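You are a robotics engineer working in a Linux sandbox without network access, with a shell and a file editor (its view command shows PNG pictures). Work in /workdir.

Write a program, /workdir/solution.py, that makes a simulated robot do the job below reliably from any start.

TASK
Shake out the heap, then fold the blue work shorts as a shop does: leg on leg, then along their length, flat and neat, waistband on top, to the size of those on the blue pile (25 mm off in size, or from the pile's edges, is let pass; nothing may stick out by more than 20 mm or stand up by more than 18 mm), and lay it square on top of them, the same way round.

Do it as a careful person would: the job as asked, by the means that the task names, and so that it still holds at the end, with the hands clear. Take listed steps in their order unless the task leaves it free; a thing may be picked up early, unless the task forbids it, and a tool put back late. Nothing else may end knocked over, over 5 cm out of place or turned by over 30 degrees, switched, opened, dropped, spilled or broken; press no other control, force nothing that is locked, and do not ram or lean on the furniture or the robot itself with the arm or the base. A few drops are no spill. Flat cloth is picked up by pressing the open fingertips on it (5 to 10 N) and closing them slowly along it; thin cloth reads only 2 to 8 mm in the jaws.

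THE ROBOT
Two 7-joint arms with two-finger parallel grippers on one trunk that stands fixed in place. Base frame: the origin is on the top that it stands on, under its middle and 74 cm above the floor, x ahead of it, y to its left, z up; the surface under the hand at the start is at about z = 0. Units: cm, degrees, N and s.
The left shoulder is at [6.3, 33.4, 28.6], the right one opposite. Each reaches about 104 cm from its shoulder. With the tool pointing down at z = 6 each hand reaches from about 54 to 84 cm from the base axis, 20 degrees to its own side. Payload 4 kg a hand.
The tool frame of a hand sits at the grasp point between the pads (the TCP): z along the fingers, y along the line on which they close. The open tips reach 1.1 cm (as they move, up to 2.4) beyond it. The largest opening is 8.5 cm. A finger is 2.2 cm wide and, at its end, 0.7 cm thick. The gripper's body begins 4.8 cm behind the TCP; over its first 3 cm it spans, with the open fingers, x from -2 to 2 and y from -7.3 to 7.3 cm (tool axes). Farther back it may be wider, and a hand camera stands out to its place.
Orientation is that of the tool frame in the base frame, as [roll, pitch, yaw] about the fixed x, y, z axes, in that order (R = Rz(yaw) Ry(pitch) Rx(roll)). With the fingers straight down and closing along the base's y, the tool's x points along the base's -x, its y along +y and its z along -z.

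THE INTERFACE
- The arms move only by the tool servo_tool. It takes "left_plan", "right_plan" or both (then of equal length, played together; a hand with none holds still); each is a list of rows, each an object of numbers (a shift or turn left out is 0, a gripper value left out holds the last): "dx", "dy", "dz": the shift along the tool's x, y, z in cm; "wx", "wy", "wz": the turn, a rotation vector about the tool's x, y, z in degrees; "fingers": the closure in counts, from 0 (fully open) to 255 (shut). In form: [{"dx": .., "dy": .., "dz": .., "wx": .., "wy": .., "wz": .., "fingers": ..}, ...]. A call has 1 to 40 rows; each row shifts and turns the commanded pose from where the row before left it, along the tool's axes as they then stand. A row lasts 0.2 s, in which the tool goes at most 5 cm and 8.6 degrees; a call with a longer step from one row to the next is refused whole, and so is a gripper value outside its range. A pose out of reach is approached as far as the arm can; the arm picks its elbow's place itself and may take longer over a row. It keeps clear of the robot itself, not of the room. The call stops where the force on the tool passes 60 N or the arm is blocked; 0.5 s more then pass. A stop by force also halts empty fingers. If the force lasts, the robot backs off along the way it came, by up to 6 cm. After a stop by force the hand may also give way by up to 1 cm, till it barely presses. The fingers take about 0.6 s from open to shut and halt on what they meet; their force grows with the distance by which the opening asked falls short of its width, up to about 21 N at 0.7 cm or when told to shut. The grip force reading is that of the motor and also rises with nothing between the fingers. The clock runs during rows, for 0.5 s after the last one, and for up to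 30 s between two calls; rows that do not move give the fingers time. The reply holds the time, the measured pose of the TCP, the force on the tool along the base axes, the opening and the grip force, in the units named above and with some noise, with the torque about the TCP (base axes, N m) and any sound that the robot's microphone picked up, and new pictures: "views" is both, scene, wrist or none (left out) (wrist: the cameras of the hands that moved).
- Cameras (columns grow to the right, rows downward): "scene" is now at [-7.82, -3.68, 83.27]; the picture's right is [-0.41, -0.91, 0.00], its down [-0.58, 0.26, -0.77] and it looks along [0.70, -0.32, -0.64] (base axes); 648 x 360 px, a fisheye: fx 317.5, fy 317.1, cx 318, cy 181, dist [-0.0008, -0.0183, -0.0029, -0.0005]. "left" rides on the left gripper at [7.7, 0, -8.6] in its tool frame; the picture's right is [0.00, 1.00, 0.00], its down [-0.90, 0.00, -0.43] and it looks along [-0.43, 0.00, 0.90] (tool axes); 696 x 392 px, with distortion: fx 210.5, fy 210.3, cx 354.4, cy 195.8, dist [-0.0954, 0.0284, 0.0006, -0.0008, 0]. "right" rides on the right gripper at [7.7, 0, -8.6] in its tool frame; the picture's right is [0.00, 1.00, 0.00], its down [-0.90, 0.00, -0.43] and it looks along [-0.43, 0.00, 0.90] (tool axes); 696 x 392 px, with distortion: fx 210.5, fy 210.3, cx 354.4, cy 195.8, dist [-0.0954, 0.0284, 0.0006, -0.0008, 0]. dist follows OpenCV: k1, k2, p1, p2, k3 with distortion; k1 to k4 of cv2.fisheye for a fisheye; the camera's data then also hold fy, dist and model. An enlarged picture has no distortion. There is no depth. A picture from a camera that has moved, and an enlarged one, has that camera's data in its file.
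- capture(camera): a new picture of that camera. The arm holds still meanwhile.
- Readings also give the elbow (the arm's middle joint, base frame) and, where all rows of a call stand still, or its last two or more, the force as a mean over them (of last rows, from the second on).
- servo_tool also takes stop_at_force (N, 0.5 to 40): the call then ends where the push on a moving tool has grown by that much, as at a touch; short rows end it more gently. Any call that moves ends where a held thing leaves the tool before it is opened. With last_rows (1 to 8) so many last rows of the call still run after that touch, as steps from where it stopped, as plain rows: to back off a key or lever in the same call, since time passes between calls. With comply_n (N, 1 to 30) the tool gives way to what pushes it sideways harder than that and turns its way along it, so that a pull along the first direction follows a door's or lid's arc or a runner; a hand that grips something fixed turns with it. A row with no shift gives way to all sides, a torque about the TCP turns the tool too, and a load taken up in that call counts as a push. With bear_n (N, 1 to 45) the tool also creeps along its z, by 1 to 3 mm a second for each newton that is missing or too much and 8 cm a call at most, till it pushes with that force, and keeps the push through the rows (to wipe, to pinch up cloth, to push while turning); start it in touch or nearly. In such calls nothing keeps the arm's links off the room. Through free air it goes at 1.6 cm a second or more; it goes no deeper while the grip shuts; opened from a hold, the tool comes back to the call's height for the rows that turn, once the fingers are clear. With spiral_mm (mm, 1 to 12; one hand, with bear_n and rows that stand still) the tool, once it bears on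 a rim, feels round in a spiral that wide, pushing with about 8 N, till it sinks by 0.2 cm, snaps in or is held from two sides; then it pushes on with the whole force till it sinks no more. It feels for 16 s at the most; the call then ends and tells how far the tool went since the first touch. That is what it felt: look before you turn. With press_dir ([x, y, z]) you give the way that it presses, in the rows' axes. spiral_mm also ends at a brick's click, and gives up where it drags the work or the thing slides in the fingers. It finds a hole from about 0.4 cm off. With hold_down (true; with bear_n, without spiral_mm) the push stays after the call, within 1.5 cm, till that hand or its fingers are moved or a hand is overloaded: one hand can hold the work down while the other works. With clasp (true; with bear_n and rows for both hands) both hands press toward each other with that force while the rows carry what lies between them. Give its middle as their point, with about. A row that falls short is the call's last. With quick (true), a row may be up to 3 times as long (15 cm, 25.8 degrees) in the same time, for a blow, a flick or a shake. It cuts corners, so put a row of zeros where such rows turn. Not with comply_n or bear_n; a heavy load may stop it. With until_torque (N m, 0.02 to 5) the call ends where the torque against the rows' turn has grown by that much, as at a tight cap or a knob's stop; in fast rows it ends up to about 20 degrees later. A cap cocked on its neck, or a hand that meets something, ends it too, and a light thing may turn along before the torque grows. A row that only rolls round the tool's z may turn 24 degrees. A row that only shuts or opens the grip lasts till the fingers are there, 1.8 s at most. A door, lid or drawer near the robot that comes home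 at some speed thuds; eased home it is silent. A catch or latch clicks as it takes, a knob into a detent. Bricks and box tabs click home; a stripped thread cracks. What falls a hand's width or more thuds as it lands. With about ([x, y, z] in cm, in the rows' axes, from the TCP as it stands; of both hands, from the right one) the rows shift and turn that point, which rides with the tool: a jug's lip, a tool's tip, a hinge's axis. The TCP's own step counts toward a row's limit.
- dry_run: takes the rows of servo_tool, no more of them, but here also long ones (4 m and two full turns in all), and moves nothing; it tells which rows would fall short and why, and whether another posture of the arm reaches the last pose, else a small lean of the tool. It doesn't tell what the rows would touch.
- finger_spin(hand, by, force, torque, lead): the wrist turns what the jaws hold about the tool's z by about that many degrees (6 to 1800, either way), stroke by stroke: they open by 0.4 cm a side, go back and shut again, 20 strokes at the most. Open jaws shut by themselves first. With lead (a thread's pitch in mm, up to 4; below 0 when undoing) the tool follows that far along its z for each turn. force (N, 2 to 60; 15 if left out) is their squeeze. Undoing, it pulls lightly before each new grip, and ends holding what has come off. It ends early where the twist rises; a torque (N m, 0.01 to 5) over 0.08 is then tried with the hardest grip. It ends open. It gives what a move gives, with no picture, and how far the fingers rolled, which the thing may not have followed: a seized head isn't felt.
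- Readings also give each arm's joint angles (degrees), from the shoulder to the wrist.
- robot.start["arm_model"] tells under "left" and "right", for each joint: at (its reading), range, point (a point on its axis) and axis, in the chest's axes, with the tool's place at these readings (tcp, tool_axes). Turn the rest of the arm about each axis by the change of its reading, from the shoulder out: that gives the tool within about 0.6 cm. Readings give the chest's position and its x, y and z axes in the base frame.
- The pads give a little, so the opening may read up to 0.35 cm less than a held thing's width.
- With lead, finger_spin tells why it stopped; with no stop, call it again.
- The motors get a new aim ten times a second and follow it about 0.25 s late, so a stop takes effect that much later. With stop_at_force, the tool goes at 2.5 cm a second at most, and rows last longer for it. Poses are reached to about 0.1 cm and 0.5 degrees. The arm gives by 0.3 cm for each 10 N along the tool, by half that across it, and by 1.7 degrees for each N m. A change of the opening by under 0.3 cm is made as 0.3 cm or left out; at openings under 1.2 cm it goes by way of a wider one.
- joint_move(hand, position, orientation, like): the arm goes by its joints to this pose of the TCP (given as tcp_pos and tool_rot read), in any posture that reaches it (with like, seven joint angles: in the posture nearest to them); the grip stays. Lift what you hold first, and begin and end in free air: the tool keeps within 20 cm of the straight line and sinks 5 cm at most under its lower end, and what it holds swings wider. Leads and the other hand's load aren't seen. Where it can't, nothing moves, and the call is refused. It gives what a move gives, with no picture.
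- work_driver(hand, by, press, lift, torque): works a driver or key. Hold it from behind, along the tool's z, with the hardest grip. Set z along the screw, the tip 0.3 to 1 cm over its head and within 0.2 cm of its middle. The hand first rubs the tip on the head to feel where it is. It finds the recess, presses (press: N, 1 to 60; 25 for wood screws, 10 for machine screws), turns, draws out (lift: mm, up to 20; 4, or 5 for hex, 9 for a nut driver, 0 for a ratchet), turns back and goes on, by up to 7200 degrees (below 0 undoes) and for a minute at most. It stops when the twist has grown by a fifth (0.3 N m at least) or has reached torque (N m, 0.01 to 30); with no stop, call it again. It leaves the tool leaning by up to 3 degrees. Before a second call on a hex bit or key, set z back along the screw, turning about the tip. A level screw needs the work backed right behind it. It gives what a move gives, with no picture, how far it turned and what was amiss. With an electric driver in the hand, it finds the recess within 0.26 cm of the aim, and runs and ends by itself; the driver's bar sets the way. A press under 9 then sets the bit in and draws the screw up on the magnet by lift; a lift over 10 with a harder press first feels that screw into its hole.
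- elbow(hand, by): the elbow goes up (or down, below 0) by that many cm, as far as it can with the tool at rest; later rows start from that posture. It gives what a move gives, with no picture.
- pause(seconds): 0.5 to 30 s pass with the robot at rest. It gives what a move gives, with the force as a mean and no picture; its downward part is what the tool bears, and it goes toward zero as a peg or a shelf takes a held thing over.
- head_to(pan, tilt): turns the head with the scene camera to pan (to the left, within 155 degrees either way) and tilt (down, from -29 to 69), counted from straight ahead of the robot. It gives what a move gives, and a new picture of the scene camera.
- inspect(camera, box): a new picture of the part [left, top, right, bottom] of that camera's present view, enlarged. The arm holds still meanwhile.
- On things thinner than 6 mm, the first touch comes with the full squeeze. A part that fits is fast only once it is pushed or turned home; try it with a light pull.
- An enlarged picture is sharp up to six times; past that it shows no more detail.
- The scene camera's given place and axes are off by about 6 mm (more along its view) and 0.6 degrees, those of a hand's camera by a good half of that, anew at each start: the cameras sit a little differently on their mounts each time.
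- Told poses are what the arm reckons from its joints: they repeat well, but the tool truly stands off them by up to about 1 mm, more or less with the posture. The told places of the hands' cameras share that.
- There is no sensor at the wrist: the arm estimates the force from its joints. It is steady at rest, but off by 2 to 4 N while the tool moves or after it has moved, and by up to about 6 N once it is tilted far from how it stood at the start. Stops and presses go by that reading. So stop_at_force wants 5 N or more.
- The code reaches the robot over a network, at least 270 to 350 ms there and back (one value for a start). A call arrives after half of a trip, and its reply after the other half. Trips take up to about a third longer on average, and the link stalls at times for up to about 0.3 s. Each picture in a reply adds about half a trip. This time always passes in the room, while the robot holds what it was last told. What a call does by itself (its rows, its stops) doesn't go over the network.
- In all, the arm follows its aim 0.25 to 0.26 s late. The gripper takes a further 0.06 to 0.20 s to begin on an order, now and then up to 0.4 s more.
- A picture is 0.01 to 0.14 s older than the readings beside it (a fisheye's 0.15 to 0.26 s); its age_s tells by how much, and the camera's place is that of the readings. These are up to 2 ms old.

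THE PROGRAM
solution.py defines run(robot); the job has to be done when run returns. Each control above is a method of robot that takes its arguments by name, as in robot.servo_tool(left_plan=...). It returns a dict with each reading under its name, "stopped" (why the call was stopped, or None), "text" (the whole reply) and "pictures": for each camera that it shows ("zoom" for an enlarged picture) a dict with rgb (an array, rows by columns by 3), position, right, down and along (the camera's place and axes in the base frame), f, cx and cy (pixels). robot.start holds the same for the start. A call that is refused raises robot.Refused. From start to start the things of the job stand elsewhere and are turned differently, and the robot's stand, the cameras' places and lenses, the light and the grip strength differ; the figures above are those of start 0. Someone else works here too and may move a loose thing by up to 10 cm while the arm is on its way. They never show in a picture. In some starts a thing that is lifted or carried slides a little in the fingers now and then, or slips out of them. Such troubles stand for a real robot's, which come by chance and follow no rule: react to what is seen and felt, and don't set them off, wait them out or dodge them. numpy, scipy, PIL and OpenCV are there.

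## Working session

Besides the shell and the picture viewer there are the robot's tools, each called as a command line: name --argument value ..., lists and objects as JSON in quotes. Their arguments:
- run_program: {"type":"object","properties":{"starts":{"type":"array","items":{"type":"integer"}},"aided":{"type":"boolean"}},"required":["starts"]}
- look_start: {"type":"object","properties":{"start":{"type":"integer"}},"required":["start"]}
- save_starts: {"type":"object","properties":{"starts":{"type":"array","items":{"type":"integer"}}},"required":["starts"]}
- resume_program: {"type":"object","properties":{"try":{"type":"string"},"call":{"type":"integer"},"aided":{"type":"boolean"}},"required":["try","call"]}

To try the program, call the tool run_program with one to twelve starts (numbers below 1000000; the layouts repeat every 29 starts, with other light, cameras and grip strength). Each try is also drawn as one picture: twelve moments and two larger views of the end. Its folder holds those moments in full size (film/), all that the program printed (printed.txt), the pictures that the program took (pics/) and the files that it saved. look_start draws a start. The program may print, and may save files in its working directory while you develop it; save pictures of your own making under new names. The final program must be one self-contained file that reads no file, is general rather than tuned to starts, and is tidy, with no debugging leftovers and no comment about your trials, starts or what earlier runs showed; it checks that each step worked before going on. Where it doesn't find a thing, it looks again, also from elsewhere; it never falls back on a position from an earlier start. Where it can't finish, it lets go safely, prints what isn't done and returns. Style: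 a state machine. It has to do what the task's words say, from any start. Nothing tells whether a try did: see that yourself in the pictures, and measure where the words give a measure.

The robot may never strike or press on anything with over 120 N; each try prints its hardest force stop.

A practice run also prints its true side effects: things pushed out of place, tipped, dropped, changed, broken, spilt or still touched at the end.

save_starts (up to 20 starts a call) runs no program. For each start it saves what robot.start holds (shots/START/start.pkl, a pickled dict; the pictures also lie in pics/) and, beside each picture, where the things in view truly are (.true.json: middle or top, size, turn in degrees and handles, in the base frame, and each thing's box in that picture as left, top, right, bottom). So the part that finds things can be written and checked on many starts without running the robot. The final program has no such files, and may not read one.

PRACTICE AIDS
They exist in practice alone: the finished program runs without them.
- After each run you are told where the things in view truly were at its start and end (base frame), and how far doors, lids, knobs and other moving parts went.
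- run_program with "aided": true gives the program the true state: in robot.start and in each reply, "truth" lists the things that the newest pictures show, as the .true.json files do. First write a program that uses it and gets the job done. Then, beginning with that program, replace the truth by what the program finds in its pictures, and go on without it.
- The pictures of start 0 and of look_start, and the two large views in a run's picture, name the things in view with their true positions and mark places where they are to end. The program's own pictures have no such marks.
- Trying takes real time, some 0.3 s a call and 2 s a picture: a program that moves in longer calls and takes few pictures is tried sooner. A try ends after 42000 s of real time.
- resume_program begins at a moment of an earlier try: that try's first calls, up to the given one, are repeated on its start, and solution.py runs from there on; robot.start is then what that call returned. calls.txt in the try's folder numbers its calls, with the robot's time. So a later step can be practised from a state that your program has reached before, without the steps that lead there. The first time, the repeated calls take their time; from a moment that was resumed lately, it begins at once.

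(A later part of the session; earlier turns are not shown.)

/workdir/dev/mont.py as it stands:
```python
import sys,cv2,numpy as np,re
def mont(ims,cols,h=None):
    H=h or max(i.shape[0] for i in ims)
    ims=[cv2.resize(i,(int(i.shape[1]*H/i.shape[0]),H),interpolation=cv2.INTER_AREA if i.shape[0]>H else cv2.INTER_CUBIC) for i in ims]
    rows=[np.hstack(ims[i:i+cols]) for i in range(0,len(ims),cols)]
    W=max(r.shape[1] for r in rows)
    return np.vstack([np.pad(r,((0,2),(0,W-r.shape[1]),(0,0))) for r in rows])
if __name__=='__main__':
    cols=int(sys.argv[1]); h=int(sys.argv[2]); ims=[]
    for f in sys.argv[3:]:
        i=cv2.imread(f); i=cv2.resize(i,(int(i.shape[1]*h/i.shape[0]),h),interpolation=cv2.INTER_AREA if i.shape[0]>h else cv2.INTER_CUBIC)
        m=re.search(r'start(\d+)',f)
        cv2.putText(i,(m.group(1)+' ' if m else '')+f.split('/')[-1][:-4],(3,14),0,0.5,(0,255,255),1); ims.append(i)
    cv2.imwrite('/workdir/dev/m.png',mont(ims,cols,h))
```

run_program --starts '[87,67,99,107,80,77,112,55,57]' --aided true

```text
start 87: the program ran to its end; ended at 343 s after 97 calls; force stops 0; side effects: none; picture: runs/045_start87/film.png
truly, at the start (base frame, cm): blue work shorts middle [46.5, -47.0, 3.2], its own corners (two of the hem, then the upper outer ends) [[45.5, -40.8, 0.1], [39.6, -50.2, 0.1], [36.8, -49.9, 2.6], [42.6, -37.7, 0.5]], the middle of its top edge [40.1, -52.7, 4.5], 19% lying open; folded blue work shorts middle [67.9, -14.3, 2.4], turned 57.0 degrees; folded blue work shorts middle [69.0, -15.6, 0.8], turned 54.0 degrees
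truly, at the end (base frame, cm): blue work shorts middle [67.8, -16.7, 4.1], its own corners (two of the hem, then the upper outer ends) [[74.1, -0.3, 3.4], [71.5, 1.2, 3.6], [57.2, -5.2, 3.6], [57.1, -5.2, 4.6]], the middle of its top edge [47.4, -20.7, 4.5], 32% lying open
The shorts lie folded on the pile.

start 67: the program ran to its end; ended at 471 s after 136 calls; force stops 0; side effects: none; picture: runs/045_start67/film.png
truly, at the start (base frame, cm): blue work shorts middle [47.7, -53.5, 3.2], its own corners (two of the hem, then the upper outer ends) [[46.8, -47.3, 0.1], [40.9, -56.7, 0.1], [38.1, -56.4, 2.6], [43.8, -44.2, 0.5]], the middle of its top edge [41.4, -59.2, 4.5], 20% lying open
truly, at the end (base frame, cm): blue work shorts middle [71.3, -25.2, 4.1], its own corners (two of the hem, then the upper outer ends) [[75.0, -8.6, 4.3], [80.2, -8.5, 4.5], [65.9, -10.5, 3.9], [64.9, -12.6, 3.3]], the middle of its top edge [52.2, -24.0, 4.6], 32% lying open
The shorts lie folded on the pile.

start 99: the program ran to its end; ended at 849 s after 247 calls; force stops 0; side effects: none; picture: runs/045_start99/film.png
truly, at the start (base frame, cm): blue work shorts middle [38.2, -41.3, 3.2], its own corners (two of the hem, then the upper outer ends) [[36.8, -35.2, 0.1], [31.6, -45.0, 0.1], [28.8, -44.9, 2.6], [33.7, -32.3, 0.5]], the middle of its top edge [32.2, -47.5, 4.5], 20% lying open; folded blue work shorts middle [61.8, -6.7, 2.4], turned 43.0 degrees; folded blue work shorts middle [63.1, -8.2, 0.8], turned 40.0 degrees
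truly, at the end (base frame, cm): blue work shorts middle [60.6, -9.6, 4.1], its own corners (two of the hem, then the upper outer ends) [[69.5, 5.3, 3.8], [65.6, 6.8, 4.0], [54.6, 4.6, 3.5], [54.7, 4.6, 4.9]], the middle of its top edge [40.4, -7.3, 4.8], 32% lying open
The shorts lie folded on the pile.

start 107: the program ran to its end; ended at 463 s after 127 calls; force stops 0; side effects: none; picture: runs/045_start107/film.png
truly, at the start (base frame, cm): blue work shorts middle [33.4, -51.7, 3.2], its own corners (two of the hem, then the upper outer ends) [[32.0, -45.6, 0.1], [26.8, -55.5, 0.1], [24.0, -55.4, 2.6], [28.8, -42.7, 0.5]], the middle of its top edge [27.4, -57.9, 4.5], 19% lying open; folded blue work shorts middle [58.6, -15.7, 2.4], turned 47.0 degrees; folded blue work shorts middle [60.2, -16.8, 0.8], turned 44.0 degrees
truly, at the end (base frame, cm): blue work shorts middle [57.3, -18.8, 4.1], its own corners (two of the hem, then the upper outer ends) [[64.5, -0.4, 4.1], [66.9, -4.7, 3.4], [50.6, -5.3, 4.8], [51.0, -5.9, 3.3]], the middle of its top edge [38.0, -18.1, 3.7], 31% lying open
The shorts lie folded on the pile.

start 80: the program ran to its end; ended at 359 s after 100 calls; force stops 0; side effects: none; picture: runs/045_start80/film.png
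truly, at the start (base frame, cm): blue work shorts middle [42.6, -49.4, 3.2], its own corners (two of the hem, then the upper outer ends) [[43.1, -43.2, 0.1], [35.2, -51.0, 0.1], [32.5, -50.1, 2.6], [40.9, -39.5, 0.5]], the middle of its top edge [35.1, -53.6, 4.5], 19% lying open; folded blue work shorts middle [69.7, -15.8, 2.4], turned 60.0 degrees; folded blue work shorts middle [70.8, -17.4, 0.8], turned 57.0 degrees
truly, at the end (base frame, cm): blue work shorts middle [68.6, -18.2, 4.1], its own corners (two of the hem, then the upper outer ends) [[71.5, -3.7, 3.3], [70.2, -0.2, 3.2], [58.4, -6.2, 3.9], [60.7, -6.8, 4.6]], the middle of its top edge [49.8, -21.6, 4.6], 31% lying open
The shorts lie folded on the pile.

start 77: the program ran to its end; ended at 496 s after 145 calls; force stops 0; side effects: none; picture: runs/045_start77/film.png
truly, at the start (base frame, cm): blue work shorts middle [63.7, 39.6, 3.2], its own corners (two of the hem, then the upper outer ends) [[57.6, 38.1, 0.1], [67.5, 33.0, 0.1], [67.4, 30.2, 2.6], [54.7, 34.9, 0.5]], the middle of its top edge [69.9, 33.7, 4.5], 20% lying open; folded blue work shorts middle [28.7, 59.5, 2.4], turned 135.0 degrees; folded blue work shorts middle [30.0, 61.0, 0.8], turned 132.0 degrees
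truly, at the end (base frame, cm): blue work shorts middle [29.9, 59.8, 4.1], its own corners (two of the hem, then the upper outer ends) [[14.0, 66.9, 4.0], [14.3, 69.7, 2.3], [14.9, 55.3, 3.6], [16.4, 53.2, 3.5]], the middle of its top edge [26.9, 41.0, 4.4], 32% lying open; folded blue work shorts middle [28.7, 59.6, 2.4], turned 135.0 degrees; folded blue work shorts middle [30.0, 61.0, 0.8], turned 132.0 degrees
Setback: the left hand met something
The shorts lie folded on the pile.

start 112: the program ran to its end; ended at 824 s after 230 calls; force stops 0; side effects: none; picture: runs/045_start112/film.png
truly, at the start (base frame, cm): blue work shorts middle [61.3, 30.6, 3.2], its own corners (two of the hem, then the upper outer ends) [[55.1, 31.5, 0.1], [62.6, 23.2, 0.1], [61.5, 20.5, 2.6], [51.3, 29.5, 0.5]], the middle of its top edge [65.1, 22.9, 4.5], 20% lying open; folded blue work shorts middle [28.9, 52.7, 2.4], turned 150.0 degrees; folded blue work shorts middle [30.5, 53.8, 0.8], turned 147.0 degrees
truly, at the end (base frame, cm): blue work shorts middle [29.5, 52.9, 4.0], its own corners (two of the hem, then the upper outer ends) [[11.7, 56.0, 4.4], [13.0, 56.6, 3.0], [16.1, 44.4, 2.6], [19.3, 41.4, 3.3]], the middle of its top edge [32.0, 33.9, 4.6], 32% lying open; folded blue work shorts middle [28.9, 52.7, 2.4], turned 150.0 degrees; folded blue work shorts middle [30.5, 53.8, 0.8], turned 147.0 degrees
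The shorts lie folded on the pile.

start 55: the program ran to its end; ended at 360 s after 100 calls; force stops 0; side effects: none; picture: runs/045_start55/film.png
truly, at the start (base frame, cm): blue work shorts middle [66.1, -18.2, 3.2], its own corners (two of the hem, then the upper outer ends) [[62.0, -13.5, 0.1], [62.0, -24.7, 0.1], [59.5, -25.9, 2.6], [57.8, -12.5, 0.5]], the middle of its top edge [63.7, -26.5, 4.5], 19% lying open; folded blue work shorts middle [53.5, 21.3, 2.4], turned 98.0 degrees; folded blue work shorts middle [55.3, 21.2, 0.8], turned 95.0 degrees
truly, at the end (base frame, cm): blue work shorts middle [55.0, 19.1, 4.1], its own corners (two of the hem, then the upper outer ends) [[46.2, 35.0, 3.3], [44.8, 32.7, 4.0], [40.9, 21.9, 3.4], [40.8, 23.7, 4.3]], the middle of its top edge [41.6, 5.2, 4.3], 32% lying open
The shorts lie folded on the pile.

start 57: the program ran to its end; ended at 379 s after 104 calls; force stops 0; side effects: none; picture: runs/045_start57/film.png
truly, at the start (base frame, cm): blue work shorts middle [63.5, -17.2, 3.2], its own corners (two of the hem, then the upper outer ends) [[58.4, -13.7, 0.1], [61.2, -24.4, 0.1], [59.1, -26.3, 2.6], [54.1, -13.7, 0.5]], the middle of its top edge [63.4, -25.8, 4.5], 20% lying open; folded blue work shorts middle [64.9, 20.2, 2.4], turned 98.0 degrees; folded blue work shorts middle [66.7, 20.1, 0.8], turned 95.0 degrees
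truly, at the end (base frame, cm): blue work shorts middle [66.5, 18.5, 4.1], its own corners (two of the hem, then the upper outer ends) [[59.8, 35.8, 3.1], [56.6, 32.5, 3.6], [51.5, 20.5, 3.3], [51.4, 22.4, 4.2]], the middle of its top edge [53.4, 3.7, 4.5], 33% lying open
The shorts lie folded on the pile.
```

```bash
cd /workdir && for s in 87 67 99 107 80 77 112 55 57; do echo "--- $s"; grep -E "FINAL final|NOTE done|SETBACK|STOP|SHORT|REFUSED" runs/045_start$s/log.txt | cut -c1-330; done; python3 dev/seq.py 045
```

```text
--- 87
NOTE done [-16.2 -13.5] [16.6 14.6] seam [0.118 3.58  2.62 ]
FINAL final own [[15.0, 2.8], [14.8, 5.8], [1.5, 14.0], [1.4, 14.1], [-16.8, 13.5]] z [3.4, 3.6, 3.6, 4.6] top 5.7 quad [[-15.6, -11.7], [13.7, -13.2], [16.1, 5.1], [-16.8, 13.5]]
--- 67
REFUSED unwind left
NOTE done [-15.5 -13.6] [16.7 13.7] seam [0.09 5.02 3.9 ]
FINAL final own [[11.8, 8.8], [15.6, 5.2], [3.9, 13.7], [1.8, 12.9], [-15.3, 13.5]] z [4.3, 4.5, 3.9, 3.3] top 5.9 quad [[12.3, -13.2], [15.6, 5.2], [-15.3, 13.5], [-16.4, -11.0]]
--- 99
NOTE done [-14.5 -13.2] [16.8 16.2] seam [0.104 1.5   1.82 ]
FINAL final own [[14.0, 3.3], [15.8, 5.8], [3.7, 14.7], [3.6, 13.3], [-15.1, 15.7]] z [3.4, 4.0, 3.8, 5.1] top 5.8 quad [[11.6, -13.7], [15.8, 5.8], [-15.1, 15.7], [-14.8, -10.6]]
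NOTE done [-15.1 -13.2] [16.1 14.8] seam [0.107 2.94  2.62 ]
FINAL final own [[13.8, 3.5], [12.0, 7.3], [2.4, 13.2], [2.5, 13.1], [-16.1, 14.2]] z [3.8, 4.0, 3.5, 4.9] top 6.4 quad [[11.4, -14.3], [13.1, 6.9], [-16.2, 14.3], [-15.6, -11.0]]
--- 107
NOTE done [-17.2 -13.7] [15.6 13.4] seam [0.061 4.54  3.42 ]
FINAL final own [[15.1, 6.2], [13.6, 1.5], [2.1, 13.0], [1.9, 12.3], [-15.9, 13.5]] z [4.1, 3.4, 4.8, 3.3] top 6.3 quad [[9.5, -14.3], [15.1, 6.2], [-16.2, 13.5], [-18.0, -10.1]]
--- 80
NOTE done [-15.4 -13.4] [14.6 13.9] seam [0.114 3.74  4.38 ]
FINAL final own [[11.4, 4.5], [13.8, 7.4], [2.7, 14.6], [3.3, 12.3], [-15.0, 14.3]] z [3.3, 3.2, 3.9, 4.6] top 5.8 quad [[-16.2, -10.4], [10.5, -13.6], [15.0, 7.2], [-15.8, 14.4]]
--- 77
SETBACK the left hand met something
STOP stopped in row 5 (left hand): the held thing left the tool; the commanded pose is now the measured one
SHORT 19.8 time: 470.6 | left_tcp_pos: [19.97, 63.61, 11.29] | left_tool_rot: [-179.4, -0.3, 133.9] | left_ft_force: [0.9, 1.5, -0.2] | left_wrist_torque: [-0.06, 0.18, 0.04] | left_width: 2.49 | left_grip_force: 0.1 | left_joint angles: [-33.8, 25.1, 41.6, 123.6, -25.0, 40.2, -41.6] | left_elbow: [20.81, 43.7, 66.49] | right_tc
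NOTE done [-15.3 -14.4] [17.7 14.4] seam [0.085 3.9   3.42 ]
FINAL final own [[15.6, 5.2], [17.3, 3.0], [6.7, 12.8], [4.2, 13.2], [-11.9, 14.4]] z [4.0, 2.3, 3.6, 3.5] top 5.7 quad [[13.6, -13.7], [18.4, 2.7], [-12.9, 14.4], [-15.4, -9.6]]
--- 112
NOTE done [-15.3 -13.7] [15.8 15.9] seam [0.088 1.98  1.98 ]
FINAL final own [[16.3, 6.4], [16.0, 3.9], [6.7, 13.9], [3.2, 15.7], [-12.2, 16.2]] z [3.9, 2.9, 3.0, 3.1] top 5.5 quad [[-14.8, -9.5], [13.4, -12.6], [16.3, 6.4], [-13.0, 16.2]]
SHORT 10.7 time: 422.9 | left_tcp_pos: [39.93, 56.07, 28.32] | left_tool_rot: [180.0, 0.1, 0.4] | left_ft_force: [-0.2, -0.1, -1.1] | left_wrist_torque: [0.14, -0.32, -0.03] | left_width: 8.51 | left_grip_force: 0.1 | left_joint angles: [-9.0, 16.6, 33.5, 93.7, -9.4, 72.6, 43.9] | left_elbow: [18.1, 35.58, 68.79] | right_tcp_pos
NOTE done [-15.3 -13.8] [16.4 14.9] seam [0.083 3.26  2.62 ]
FINAL final own [[16.5, 5.7], [15.7, 4.6], [6.9, 13.6], [2.7, 14.6], [-12.1, 14.7]] z [4.4, 3.0, 2.6, 3.3] top 5.6 quad [[-14.4, -10.3], [13.4, -13.5], [17.3, 5.0], [-13.0, 14.9]]
--- 55
NOTE done [-15.5 -13.7] [16.1 13.6] seam [0.087 3.58  3.58 ]
FINAL final own [[14.7, 5.3], [12.6, 7.0], [2.4, 12.4], [4.2, 12.2], [-14.2, 14.0]] z [3.3, 4.0, 3.4, 4.3] top 6.2 quad [[-16.3, -9.9], [10.7, -14.1], [15.9, 5.3], [-15.1, 13.9]]
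--- 57
STOP stopped in row 5 (left hand): the held thing left the tool; the commanded pose is now the measured one
SHORT 16.4 time: 308.8 | left_tcp_pos: [62.61, 20.2, 10.83] | left_tool_rot: [178.9, 0.2, -83.4] | left_ft_force: [-1.8, -0.2, 1.9] | left_wrist_torque: [0.11, -0.14, 0.05] | left_width: 2.44 | left_grip_force: 0.0 | left_joint angles: [1.4, 50.0, -22.6, 70.6, 18.9, 64.0, 58.2] | left_elbow: [38.09, 32.8, 55.81] | right_tcp_pos:
NOTE done [-15.6 -14.3] [17.3 13.8] seam [0.125 3.42  3.1  ]
FINAL final own [[16.2, 2.9], [13.3, 6.5], [2.2, 13.2], [4.1, 13.1], [-14.7, 13.7]] z [3.1, 3.6, 3.3, 4.2] top 5.6 quad [[-16.3, -11.0], [12.5, -13.3], [14.6, 6.2], [-15.8, 13.6]]
## 55 [L61 W0+10]@55 H0W0+10:b2@96 H0H1:b34w36!@134 WHANG@159 HALVED@217 FHANG@237 DONE@359
## 57 [L65 W0+11]@54 H0W0:b15w39@96 H0H1:b34w37!@136 WHANG@154 HALVED@233 FHANG@252 DONE@378
## 67 [L52 W1+6]@56 H1W1+6:b6@94 H1W1+6:b11w8@115 H1W0:b1@146 [L70 H1]@159 H1H0:b10w26@206 H1H0:b34w37!@229 WHANG@264 HALVED@322 FHANG@346 DONE@469
## 77 [L68 W0+14]@63 W0+8H0:b28w28@105 W1H0:b1@137 [L58 H0]@149 W0H0:b0@192 H1H0:b33w36!@232 WHANG@261 HALVED@332 FHANG@363 <the left hand met some> DONE@495
## 80 [L55 W0+9]@55 H0W0+7:b0@99 H0H1:b34w36!@133 WHANG@150 HALVED@211 FHANG@234 DONE@357
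## 87 [L60 W0+10]@58 H0W0+10:b0@96 H0H1:b33w36!@133 WHANG@150 HALVED@208 FHANG@224 DONE@341
## 99 [L52 H1+18]@52 H0W0+16:b13w24@94 H0H1+17:b23w28@120 H0H1+18:b27w35@141 H0W1:b0@180 [L66 H0]@191 H0H1:b34w36!@229 WHANG@247 HALVED@306 FHANG@333 DONE@456 [L63 W1]@481 W1H1:b15w44@524 W1H1:b12w24@548 H0H1:b31w35!@582 WHANG@599 HALVED@700 FHANG@726 DONE@847
## 107 [L51 W1+7]@60 H1W1+6:b13w14@105 H1W0:b3@142 [L70 H1]@155 H1H0:b35w37!@199 WHANG@234 HALVED@313 FHANG@338 DONE@461
## 112 [L70 W0+11]@60 W0+12H0:b27w29@97 W1H0:b10w22@129 [L70 H0]@141 H1H0:b34w36!@183 WHANG@216 HALVED@270 FHANG@296 DONE@417 [L45 W0+17]@461 [L68 H0]@511 W0+12H0:b6@558 H1+6H0:b35w37!@596 WHANG@618 HALVED@677 FHANG@702 DONE@822
```

```bash
cd /workdir && python3 dev/mont.py 3 420 $(for s in 87 67 99 107 80 77 112 55 57; do ls runs/045_start$s/v*_done.jpg | tail -1; done)
```

```text
(no output)
```

View /workdir/dev/m.png

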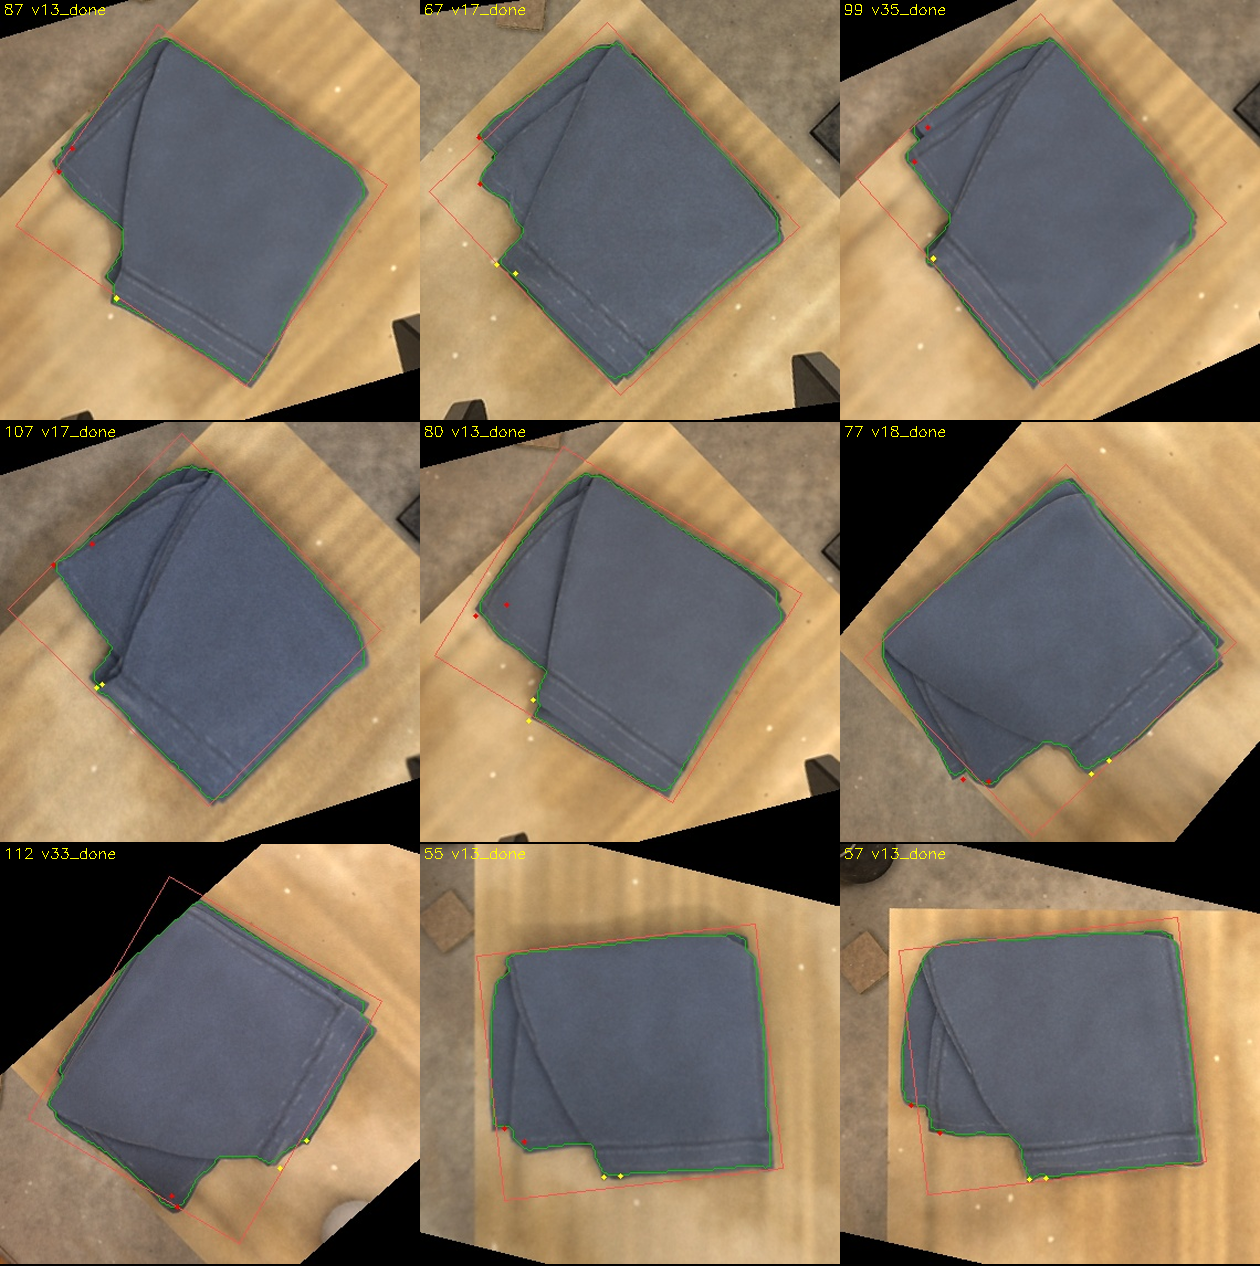

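```bash
cd /workdir && for s in 77 112; do echo "--- $s"; grep -n -A45 "== check_halved" runs/045_start$s/log.txt | cut -c1-300 | head -60; done
```

```text
--- 77
94:== check_halved
95-NOTE halved 0.097 [ 41.3 -13. ] 41.4 area 1200 seam [0.093 5.18  3.9  ]
96-show halved t 332.4 cpu 4356 | l [40.3,56.1,26.0,-0.1,-0.1,0.0] F[1,3,-1] w3.53 J[-47,17,-17,92,5,72,29] | r [39.8,-55.9,25.9,-0.2,0.3,0.2] F[0,0,0] w3.47 J[-27,15,9,94,-3,71,37]
97-   T [[58.1, 38.1, 0.9], [56.3, 39.8, 1.8], [28.3, 1.2, 2.5], [29.9, -0.3, 0.8]] neck [40.1, -12.3, 1.4] top 3.3 open 0.5 box [[74.1, 19.0], [56.1, 40.1], [28.3, 1.2], [40.9, -13.0]]
98-pile 0.048 [31.6 57.7] 43.6
99-pile 0.055 [28.8 59.9] 133.6
100-show pile t 339.5 cpu 4363 | l [40.1,55.9,26.0,-0.4,-0.1,0.0] F[0,1,1] w8.51 J[-48,17,-19,92,6,72,29] | r [39.8,-55.9,25.9,-0.3,0.4,0.2] F[0,0,0] w3.47 J[-27,15,9,94,-3,71,37]
101-   T [[58.1, 38.1, 0.9], [56.3, 39.8, 1.8], [28.3, 1.2, 2.5], [29.9, -0.3, 0.8]] neck [40.1, -12.3, 1.4] top 3.3 open 0.5 box [[74.1, 19.0], [56.1, 40.1], [28.3, 1.2], [40.9, -13.0]]
102-== take_cross_fold
103-fold [27.6  0.1] [46.5 29.5] 0.063
104-pinch t 355.3 cpu 4615 | l [46.0,21.4,0.5,128.4,0.3,-0.0] F[4,0,9] w0.87 J[44,45,42,114,-47,40,-100] | r [56.7,6.9,0.6,127.9,0.0,0.1] F[2,2,9] w0.76 J[30,63,-21,57,21,63,79]
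105-lifted t 356.6 cpu 4640 | l [45.8,21.5,3.2,128.3,0.1,0.1] F[4,-2,-2] w0.76 J[46,42,45,113,-44,44,-103] | r [56.4,6.7,2.9,128.0,-0.4,-0.0] F[0,1,0] w0.73 J[30,61,-21,56,20,66,79]
106-== lay_on_pile
107-elbow left t 356.6 cpu 4640 | l [45.8,21.5,3.2,128.3,0.1,0.1] F[4,-2,-2] w0.76 J[46,42,45,113,-44,44,-103] | r [56.4,6.7,2.9,128.0,-0.4,-0.0] F[0,1,0] w0.73 J[30,61,-21,56,20,66,79]
108-  -> t 358.4 cpu 4668 | l [45.8,21.4,3.1,128.3,0.2,0.1] F[4,-1,-2] w0.76 J[33,37,24,112,-25,36,-121] | r [56.5,6.7,2.9,127.9,-0.4,-0.0] F[0,1,0] w0.73 J[30,61,-21,56,20,66,79]
109-carried t 361.7 cpu 4716 | l [4.4,50.8,36.8,132.2,2.3,-20.8] F[5,-1,-1] w0.73 J[18,-41,60,98,17,114,-95] | r [15.9,36.7,37.0,132.4,3.4,21.6] F[-1,3,1] w0.73 J[75,42,-24,35,20,83,44]
110-fhang t 363.7 cpu 4762 | l [4.4,50.8,36.8,132.4,1.7,-20.4] F[3,-3,-3] w0.73 J[17,-40,60,98,17,114,-94] | r [15.9,36.6,36.9,132.3,3.0,21.7] F[-1,3,-1] w0.73 J[74,42,-24,36,19,82,44]
111-   T [[2.5, 53.8, 17.6], [4.3, 58.5, 19.2], [3.7, 43.9, 14.1], [8.0, 43.2, 12.6]] neck [15.8, 33.8, 13.6] top 39.5 open 0.09 box [[5.4, 58.5], [0.1, 52.0], [15.2, 32.4], [19.7, 33.9]]
112-show placed t 382.6 cpu 4930 | l [40.0,56.0,26.0,-0.1,-0.1,0.2] F[1,0,1] w3.47 J[-35,15,-1,93,0,72,34] | r [40.4,-56.0,26.1,0.4,-0.1,-0.2] F[0,0,1] w3.47 J[-58,19,-34,91,11,73,23]
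113-   T [[14.1, 66.1, 4.8], [14.3, 69.6, 2.6], [15.2, 55.1, 5.5], [16.8, 52.9, 4.0]] neck [26.9, 40.9, 4.7] top 7.2 open 0.31 box [[28.7, 78.5], [13.9, 70.5], [27.6, 40.3], [46.0, 54.9]]
114-FINAL placed own [[15.0, 5.7], [17.3, 3.0], [6.4, 12.7], [3.7, 13.1], [-11.9, 14.4]] z [4.8, 2.6, 5.5, 4.0] top 7.2 quad [[13.4, -13.4], [18.2, 2.7], [-12.8, 14.4], [-15.5, -9.0]]
115-== pat_flat
116-SETBACK the left hand met something
117-setback t 424.2 cpu 5374 | l [21.8,59.7,3.7,133.8,0.6,0.5] F[2,-4,42] w2.91 J[-36,29,32,132,-36,27,-36] | r [40.4,-55.9,26.1,0.4,-0.1,-0.1] F[1,0,1] w3.47 J[-58,19,-34,91,11,73,23]
118-== recover
119-== pat_flat
120-STOP stopped in row 5 (left hand): the held thing left the tool; the commanded pose is now the measured one
121-SHORT 19.8 time: 470.6 | left_tcp_pos: [19.97, 63.61, 11.29] | left_tool_rot: [-179.4, -0.3, 133.9] | left_ft_force: [0.9, 1.5, -0.2] | left_wrist_torque: [-0.06, 0.18, 0.04] | left_width: 2.49 | left_grip_force: 0.1 | left_joint angles: [-33.8, 25.1, 41.6, 123.6, -25.0, 40.2, -41.6] | left_elbo
122-show placed t 488.5 cpu 6231 | l [40.0,55.9,26.0,-0.4,-0.0,-0.1] F[1,2,1] w2.49 J[-24,15,13,93,-4,72,38] | r [40.0,-56.0,26.0,-0.1,0.2,0.1] F[0,2,1] w5.01 J[-36,15,-2,93,0,72,34]
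123-   T [[14.0, 66.9, 4.0], [14.3, 69.7, 2.3], [14.9, 55.3, 3.6], [16.4, 53.2, 3.5]] neck [26.9, 41.0, 4.4] top 5.7 open 0.32 box [[28.8, 78.9], [13.8, 70.7], [27.7, 40.3], [46.4, 55.5]]
124-FINAL placed own [[15.6, 5.2], [17.3, 3.0], [6.7, 12.8], [4.2, 13.2], [-11.9, 14.4]] z [4.0, 2.3, 3.6, 3.5] top 5.7 quad [[13.6, -13.7], [18.4, 2.7], [-12.9, 14.4], [-15.4, -9.6]]
125-== pat_flat
126-== check_done
127-NOTE done [-15.3 -14.4] [17.7 14.4] seam [0.085 3.9   3.42 ]
128-show done t 495.4 cpu 6238 | l [40.0,56.1,25.9,0.2,-0.2,-0.0] F[2,1,0] w8.51 J[-24,16,13,93,-4,72,38] | r [40.0,-56.0,26.0,-0.1,0.2,0.1] F[0,2,1] w5.01 J[-36,15,-2,93,0,72,34]
129-   T [[14.0, 66.9, 4.0], [14.3, 69.7, 2.3], [14.9, 55.3, 3.6], [16.4, 53.2, 3.5]] neck [26.9, 41.0, 4.4] top 5.7 open 0.32 box [[28.8, 78.9], [13.8, 70.7], [27.7, 40.3], [46.4, 55.5]]
130-show final t 495.4 cpu 6240 | l [40.0,56.1,25.9,0.2,-0.2,-0.0] F[2,1,0] w8.51 J[-24,16,13,93,-4,72,38] | r [40.0,-56.0,26.0,-0.1,0.2,0.1] F[0,2,1] w5.01 J[-36,15,-2,93,0,72,34]
131-   T [[14.0, 66.9, 4.0], [14.3, 69.7, 2.3], [14.9, 55.3, 3.6], [16.4, 53.2, 3.5]] neck [26.9, 41.0, 4.4] top 5.7 open 0.32 box [[28.8, 78.9], [13.8, 70.7], [27.7, 40.3], [46.4, 55.5]]
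132-FINAL final own [[15.6, 5.2], [17.3, 3.0], [6.7, 12.8], [4.2, 13.2], [-11.9, 14.4]] z [4.0, 2.3, 3.6, 3.5] top 5.7 quad [[13.6, -13.7], [18.4, 2.7], [-12.9, 14.4], [-15.4, -9.6]]
--- 112
75:== check_halved
76-NOTE halved 0.066 [ 41.8 -16.2] 41.4 area 1135 seam [0.089 4.54  3.74 ]
77-show halved t 270.9 cpu 3683 | l [39.9,56.0,26.0,0.2,0.3,-0.2] F[-1,0,0] w3.48 J[-34,15,1,93,-1,72,35] | r [40.0,-55.9,26.0,0.1,0.3,-0.1] F[0,-3,1] w3.48 J[-21,15,18,94,-5,72,39]
78-   T [[59.0, 35.3, 0.2], [57.7, 35.0, 2.7], [29.7, -1.7, 3.2], [30.1, -3.4, 1.5]] neck [41.8, -16.4, 1.5] top 3.9 open 0.48 box [[74.4, 15.2], [56.8, 35.7], [29.7, -1.7], [41.8, -16.4]]
79-pile 0.05 [31.9 52.2] 58.9
80-pile 0.049 [28.4 52.9] 149.4
81-show pile t 278.3 cpu 3691 | l [39.9,56.1,25.9,0.1,-0.1,0.1] F[0,-1,0] w8.47 J[-33,15,2,93,0,72,35] | r [40.0,-55.9,26.0,0.1,0.3,-0.1] F[0,-3,1] w3.48 J[-21,15,18,94,-5,72,39]
82-   T [[59.0, 35.3, 0.2], [57.7, 35.0, 2.7], [29.7, -1.7, 3.2], [30.1, -3.4, 1.5]] neck [41.8, -16.4, 1.5] top 3.9 open 0.48 box [[74.4, 15.2], [56.8, 35.7], [29.7, -1.7], [41.8, -16.4]]
83-== take_cross_fold
84-fold [26.6  0. ] [46.5 27.9] 0.1
85-pinch t 288.9 cpu 3821 | l [46.7,18.2,0.5,-54.4,0.5,-0.2] F[1,-1,8] w1.04 J[10,41,-14,109,17,31,19] | r [57.9,2.8,0.5,-54.2,0.1,0.3] F[-1,-2,8] w0.65 J[44,60,21,63,-21,60,-76]
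86-lifted t 290.6 cpu 3857 | l [46.5,18.3,2.9,-54.4,0.3,-0.2] F[0,-1,-2] w0.47 J[9,38,-15,108,16,35,20] | r [57.7,2.7,2.9,-54.3,-0.3,0.0] F[-1,-2,-1] w0.65 J[44,58,21,62,-20,63,-77]
87-== lay_on_pile
88-carried t 294.8 cpu 3949 | l [9.5,41.8,37.1,-36.3,-5.0,-12.8] F[2,-2,-2] w0.47 J[-21,-24,25,108,4,107,80] | r [25.2,30.6,36.8,-36.3,4.8,15.2] F[-2,0,-2] w0.65 J[79,40,18,37,-13,89,-104]
89-fhang t 296.9 cpu 3997 | l [9.5,41.9,37.1,-36.3,-5.0,-12.8] F[2,-1,-2] w0.47 J[-20,-24,26,108,5,107,80] | r [25.2,30.6,36.8,-36.3,4.8,15.3] F[-2,0,-2] w0.65 J[80,40,20,36,-14,89,-104]
90-   T [[5.7, 45.1, 17.6], [7.1, 48.2, 20.4], [11.5, 36.3, 14.3], [15.9, 36.3, 12.2]] neck [25.4, 24.9, 14.3] top 39.7 open 0.09 box [[28.3, 29.7], [6.7, 48.8], [5.3, 43.8], [25.9, 24.6]]
91-show placed t 308.6 cpu 4178 | l [40.0,56.0,26.0,-0.3,0.0,0.1] F[-1,0,-1] w3.48 J[1,18,48,94,-14,74,50] | r [39.9,-56.0,26.1,-0.2,-0.3,0.1] F[0,-2,1] w3.51 J[-21,16,18,93,-5,72,39]
92-   T [[11.7, 54.8, 4.9], [12.7, 57.6, 3.7], [16.1, 44.1, 3.8], [18.4, 40.8, 3.6]] neck [31.4, 32.9, 5.7] top 7.3 open 0.31 box [[45.7, 51.6], [23.4, 70.4], [11.7, 54.8], [31.7, 32.7]]
93-FINAL placed own [[15.9, 6.8], [16.5, 3.9], [6.8, 13.8], [3.1, 15.6], [-12.1, 15.9]] z [4.9, 3.7, 3.8, 3.6] top 7.3 quad [[-15.1, -7.4], [13.6, -12.6], [15.9, 6.8], [-12.4, 15.9]]
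94-== pat_flat
95-elbow left t 308.6 cpu 4178 | l [40.0,56.0,26.0,-0.3,0.0,0.1] F[-1,0,-1] w3.48 J[1,18,48,94,-14,74,50] | r [39.9,-56.0,26.1,-0.2,-0.3,0.1] F[0,-2,1] w3.51 J[-21,16,18,93,-5,72,39]
96-  -> t 311.0 cpu 4180 | l [40.0,56.0,26.0,-0.3,0.1,0.2] F[0,0,-1] w3.48 J[-9,16,34,94,-9,72,44] | r [39.9,-56.0,26.1,-0.2,-0.3,0.1] F[0,-2,1] w3.51 J[-21,16,18,93,-5,72,39]
97-show placed t 362.2 cpu 4839 | l [40.0,56.0,26.0,-0.0,0.1,-0.3] F[0,-1,-1] w2.49 J[-12,16,29,94,-8,73,43] | r [39.9,-56.0,26.1,-0.2,-0.3,0.1] F[0,-2,-1] w3.51 J[-21,16,18,93,-5,72,39]
98-   T [[11.6, 55.4, 3.9], [13.0, 57.3, 3.0], [16.1, 44.0, 3.2], [18.3, 40.7, 3.1]] neck [31.4, 32.6, 4.3] top 5.6 open 0.32 box [[46.5, 53.4], [23.6, 70.3], [11.6, 55.4], [32.1, 32.3]]
99-FINAL placed own [[16.3, 6.3], [16.1, 4.0], [6.7, 13.9], [3.2, 15.7], [-12.2, 16.2]] z [3.9, 3.0, 3.2, 3.1] top 5.6 quad [[-14.9, -9.4], [13.4, -12.6], [16.3, 6.3], [-13.0, 16.1]]
100-== pat_flat
101-show placed t 411.7 cpu 5365 | l [40.0,56.1,26.0,0.1,0.1,-0.3] F[0,-1,0] w2.49 J[-10,16,32,94,-9,73,44] | r [39.9,-55.9,26.0,-0.2,-0.3,0.1] F[0,-3,-1] w3.51 J[-21,16,18,93,-5,72,39]
102-   T [[11.6, 55.3, 3.9], [13.1, 57.3, 2.9], [16.1, 44.0, 3.0], [18.3, 40.7, 3.1]] neck [31.4, 32.6, 4.3] top 5.5 open 0.32 box [[46.5, 53.5], [23.6, 70.3], [11.6, 55.3], [32.1, 32.2]]
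103-FINAL placed own [[16.3, 6.4], [16.0, 3.9], [6.7, 13.9], [3.2, 15.7], [-12.2, 16.2]] z [3.9, 2.9, 3.0, 3.1] top 5.5 quad [[-14.8, -9.5], [13.4, -12.6], [16.3, 6.4], [-13.0, 16.2]]
104-== pat_flat
105-== check_done
106-NOTE done [-15.3 -13.7] [15.8 15.9] seam [0.088 1.98  1.98 ]
107-show done t 417.5 cpu 5370 | l [39.9,56.0,25.9,0.3,-0.3,-0.1] F[-1,0,0] w8.51 J[-9,17,34,94,-9,73,44] | r [39.9,-55.9,26.0,-0.2,-0.3,0.1] F[0,-3,-1] w3.51 J[-21,16,18,93,-5,72,39]
108-   T [[11.6, 55.3, 3.9], [13.1, 57.3, 2.9], [16.1, 44.0, 3.0], [18.3, 40.7, 3.1]] neck [31.4, 32.6, 4.3] top 5.5 open 0.32 box [[46.5, 53.5], [23.6, 70.3], [11.6, 55.3], [32.1, 32.2]]
109-show final t 417.5 cpu 5372 | l [39.9,56.0,25.9,0.3,-0.3,-0.1] F[-1,0,0] w8.51 J[-9,17,34,94,-9,73,44] | r [39.9,-55.9,26.0,-0.2,-0.3,0.1] F[0,-3,-1] w3.51 J[-21,16,18,93,-5,72,39]
110-   T [[11.6, 55.3, 3.9], [13.1, 57.3, 2.9], [16.1, 44.0, 3.0], [18.3, 40.7, 3.1]] neck [31.4, 32.6, 4.3] top 5.5 open 0.32 box [[46.5, 53.5], [23.6, 70.3], [11.6, 55.3], [32.1, 32.2]]
111-FINAL final own [[16.3, 6.4], [16.0, 3.9], [6.7, 13.9], [3.2, 15.7], [-12.2, 16.2]] z [3.9, 2.9, 3.0, 3.1] top 5.5 quad [[-14.8, -9.5], [13.4, -12.6], [16.3, 6.4], [-13.0, 16.2]]
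112-== take_back
113-SHORT 10.7 time: 422.9 | left_tcp_pos: [39.93, 56.07, 28.32] | left_tool_rot: [180.0, 0.1, 0.4] | left_ft_force: [-0.2, -0.1, -1.1] | left_wrist_torque: [0.14, -0.32, -0.03] | left_width: 8.51 | left_grip_force: 0.1 | left_joint angles: [-9.0, 16.6, 33.5, 93.7, -9.4, 72.6, 43.9] | left_elbow: [1
114-pinch t 439.3 cpu 5623 | l [39.9,56.0,25.9,0.4,-0.1,-0.0] F[-1,0,-1] w8.51 J[-9,17,34,94,-9,73,44] | r [24.1,43.5,3.8,149.5,3.1,14.8] F[-2,-4,5] w0.0 J[73,70,-16,34,16,62,68]
115-pinch t 451.9 cpu 5826 | l [32.8,38.3,3.8,-30.8,-3.4,1.9] F[-1,0,5] w0.36 J[2,26,14,134,-9,24,49] | r [39.8,-56.0,25.4,-0.3,0.4,0.3] F[0,-2,2] w4.01 J[-22,15,16,94,-5,71,39]
116-== shake_out
117-hang L 45.0 t 461.9 cpu 6043 | l [29.0,-7.9,78.5,-59.2,28.7,-50.0] F[2,0,-4] w0.36 J[38,2,-26,33,4,88,-2] | r [39.9,-56.1,26.0,0.2,-0.0,0.2] F[0,-3,0] w4.01 J[-22,15,16,93,-5,72,39]
118-   T [[31.4, -5.8, 29.8], [34.8, -5.4, 30.6], [20.8, -10.3, 64.0], [24.5, -14.5, 63.5]] neck [26.7, -8.9, 77.4] top 80.8 open 0.1 box [[34.6, -2.9], [24.9, 2.6], [20.8, -10.3], [35.5, -15.6]]
119-== take_tail
120-show tail t 467.8 cpu 6151 | l [48.0,44.1,23.0,-59.4,0.2,-0.3] F[-1,0,-2] w0.36 J[-17,20,-3,92,1,68,74] | r [39.9,-56.1,26.0,0.2,-0.0,0.2] F[0,-3,0] w4.01 J[-22,15,16,93,-5,72,39]
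--
175:== check_halved
176-NOTE halved 0.085 [ 42.3 -16.4] 41.3 area 1169 seam [0.081 4.7   3.74 ]
177-show halved t 677.4 cpu 8130 | l [40.1,56.0,25.9,0.1,-0.0,0.1] F[-1,0,-1] w3.44 J[-27,15,9,93,-2,72,37] | r [40.0,-56.0,26.0,0.0,0.3,0.0] F[0,-2,1] w3.51 J[-34,15,1,93,0,72,35]
178-   T [[58.3, 35.5, 0.2], [58.7, 34.8, 2.1], [29.3, -1.4, 1.1], [32.3, -4.1, 1.8]] neck [41.7, -15.5, 1.8] top 3.0 open 0.49 box [[75.0, 15.4], [57.3, 36.0], [29.3, -1.4], [41.7, -16.1]]
179-pile 0.05 [31.9 52.2] 58.9
180-pile 0.048 [28.4 52.9] 149.5
181-show pile t 684.9 cpu 8138 | l [39.9,56.1,26.0,-0.1,-0.3,0.1] F[-1,-1,0] w8.47 J[-27,15,10,93,-2,72,37] | r [40.0,-56.0,26.0,0.1,0.3,0.0] F[0,-2,1] w3.51 J[-34,15,1,93,0,72,35]
182-   T [[58.3, 35.5, 0.2], [58.7, 34.8, 2.1], [29.3, -1.4, 1.1], [32.3, -4.1, 1.8]] neck [41.7, -15.5, 1.8] top 3.0 open 0.49 box [[75.0, 15.4], [57.3, 36.0], [29.3, -1.4], [41.7, -16.1]]
183-== take_cross_fold
184-fold [27.7  0.4] [45.1 28.8] 0.086
185-pinch t 695.4 cpu 8216 | l [47.6,18.2,0.5,-53.4,0.6,-0.1] F[0,-1,8] w0.72 J[14,41,-8,108,10,32,25] | r [58.2,3.4,0.6,-53.4,0.1,-0.0] F[-1,-3,10] w0.72 J[38,60,7,60,-7,60,-84]
186-lifted t 697.2 cpu 8242 | l [47.5,18.2,3.0,-53.3,0.4,-0.1] F[0,-2,-1] w0.65 J[13,38,-9,107,10,35,25] | r [58.1,3.2,3.0,-53.4,-0.0,-0.1] F[-2,-1,0] w0.72 J[38,58,8,60,-7,63,-84]
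187-== lay_on_pile
```

```bash
cd /workdir && ls runs/045_start77 runs/045_start112 | tr '\n' ' '; grep -h "FINAL final" runs/044_start48/log.txt runs/044_start83/log.txt | cut -c1-250; cat dev/mont.py
```

```text
runs/045_start112: calls.txt film film.png log.txt pics printed.txt solution.py v01_pile.jpg v02_tail.jpg v03_pair.jpg v04_pair.jpg v05_tail.jpg v06_pair.jpg v07_whang.jpg v08_open.jpg v09_gap.jpg v10_hhang.jpg v11_halved.jpg v12_pile.jpg v13_fhang.jpg v14_placed.jpg v15_placed.jpg v16_placed.jpg v17_done.jpg v18_final.jpg v19_tail.jpg v20_tail.jpg v21_pair.jpg v22_pair.jpg v23_whang.jpg v24_open.jpg v25_gap.jpg v26_hhang.jpg v27_halved.jpg v28_pile.jpg v29_fhang.jpg v30_placed.jpg v31_placed.jpg v32_placed.jpg v33_done.jpg v34_final.jpg  runs/045_start77: calls.txt film film.png log.txt pics printed.txt solution.py v01_pile.jpg v02_tail.jpg v03_pair.jpg v04_pair.jpg v05_tail.jpg v06_pair.jpg v07_pair.jpg v08_whang.jpg v09_open.jpg v10_gap.jpg v11_gap.jpg v12_hhang.jpg v13_halved.jpg v14_pile.jpg v15_fhang.jpg v16_placed.jpg v17_placed.jpg v18_done.jpg v19_final.jpg FINAL final own [[12.2, 8.1], [13.9, 6.3], [0.8, 11.3], [4.5, 9.3], [-13.9, 10.7]] z [3.8, 4.2, 3.4, 3.9] top 5.8 quad [[-14.4, -14.6], [12.0, -14.5], [13.9, 6.3], [-15.6, 10.8]]
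FINAL final own [[15.0, 3.5], [12.8, 6.6], [3.5, 9.9], [3.0, 10.6], [-14.6, 11.5]] z [3.8, 4.0, 3.4, 4.5] top 5.7 quad [[-15.9, -12.8], [11.9, -14.8], [13.9, 6.4], [-15.1, 11.8]]
import sys,cv2,numpy as np,re
def mont(ims,cols,h=None):
    H=h or max(i.shape[0] for i in ims)
    ims=[cv2.resize(i,(int(i.shape[1]*H/i.shape[0]),H),interpolation=cv2.INTER_AREA if i.shape[0]>H else cv2.INTER_CUBIC) for i in ims]
    rows=[np.hstack(ims[i:i+cols]) for i in range(0,len(ims),cols)]
    W=max(r.shape[1] for r in rows)
    return np.vstack([np.pad(r,((0,2),(0,W-r.shape[1]),(0,0))) for r in rows])
if __name__=='__main__':
    cols=int(sys.argv[1]); h=int(sys.argv[2]); ims=[]
    for f in sys.argv[3:]:
        i=cv2.imread(f); i=cv2.resize(i,(int(i.shape[1]*h/i.shape[0]),h),interpolation=cv2.INTER_AREA if i.shape[0]>h else cv2.INTER_CUBIC)
        m=re.search(r'start(\d+)',f)
        cv2.putText(i,(m.group(1)+' ' if m else '')+f.split('/')[-1][:-4],(3,14),0,0.5,(0,255,255),1); ims.append(i)
    cv2.imwrite('/workdir/dev/m.png',mont(ims,cols,h))
```

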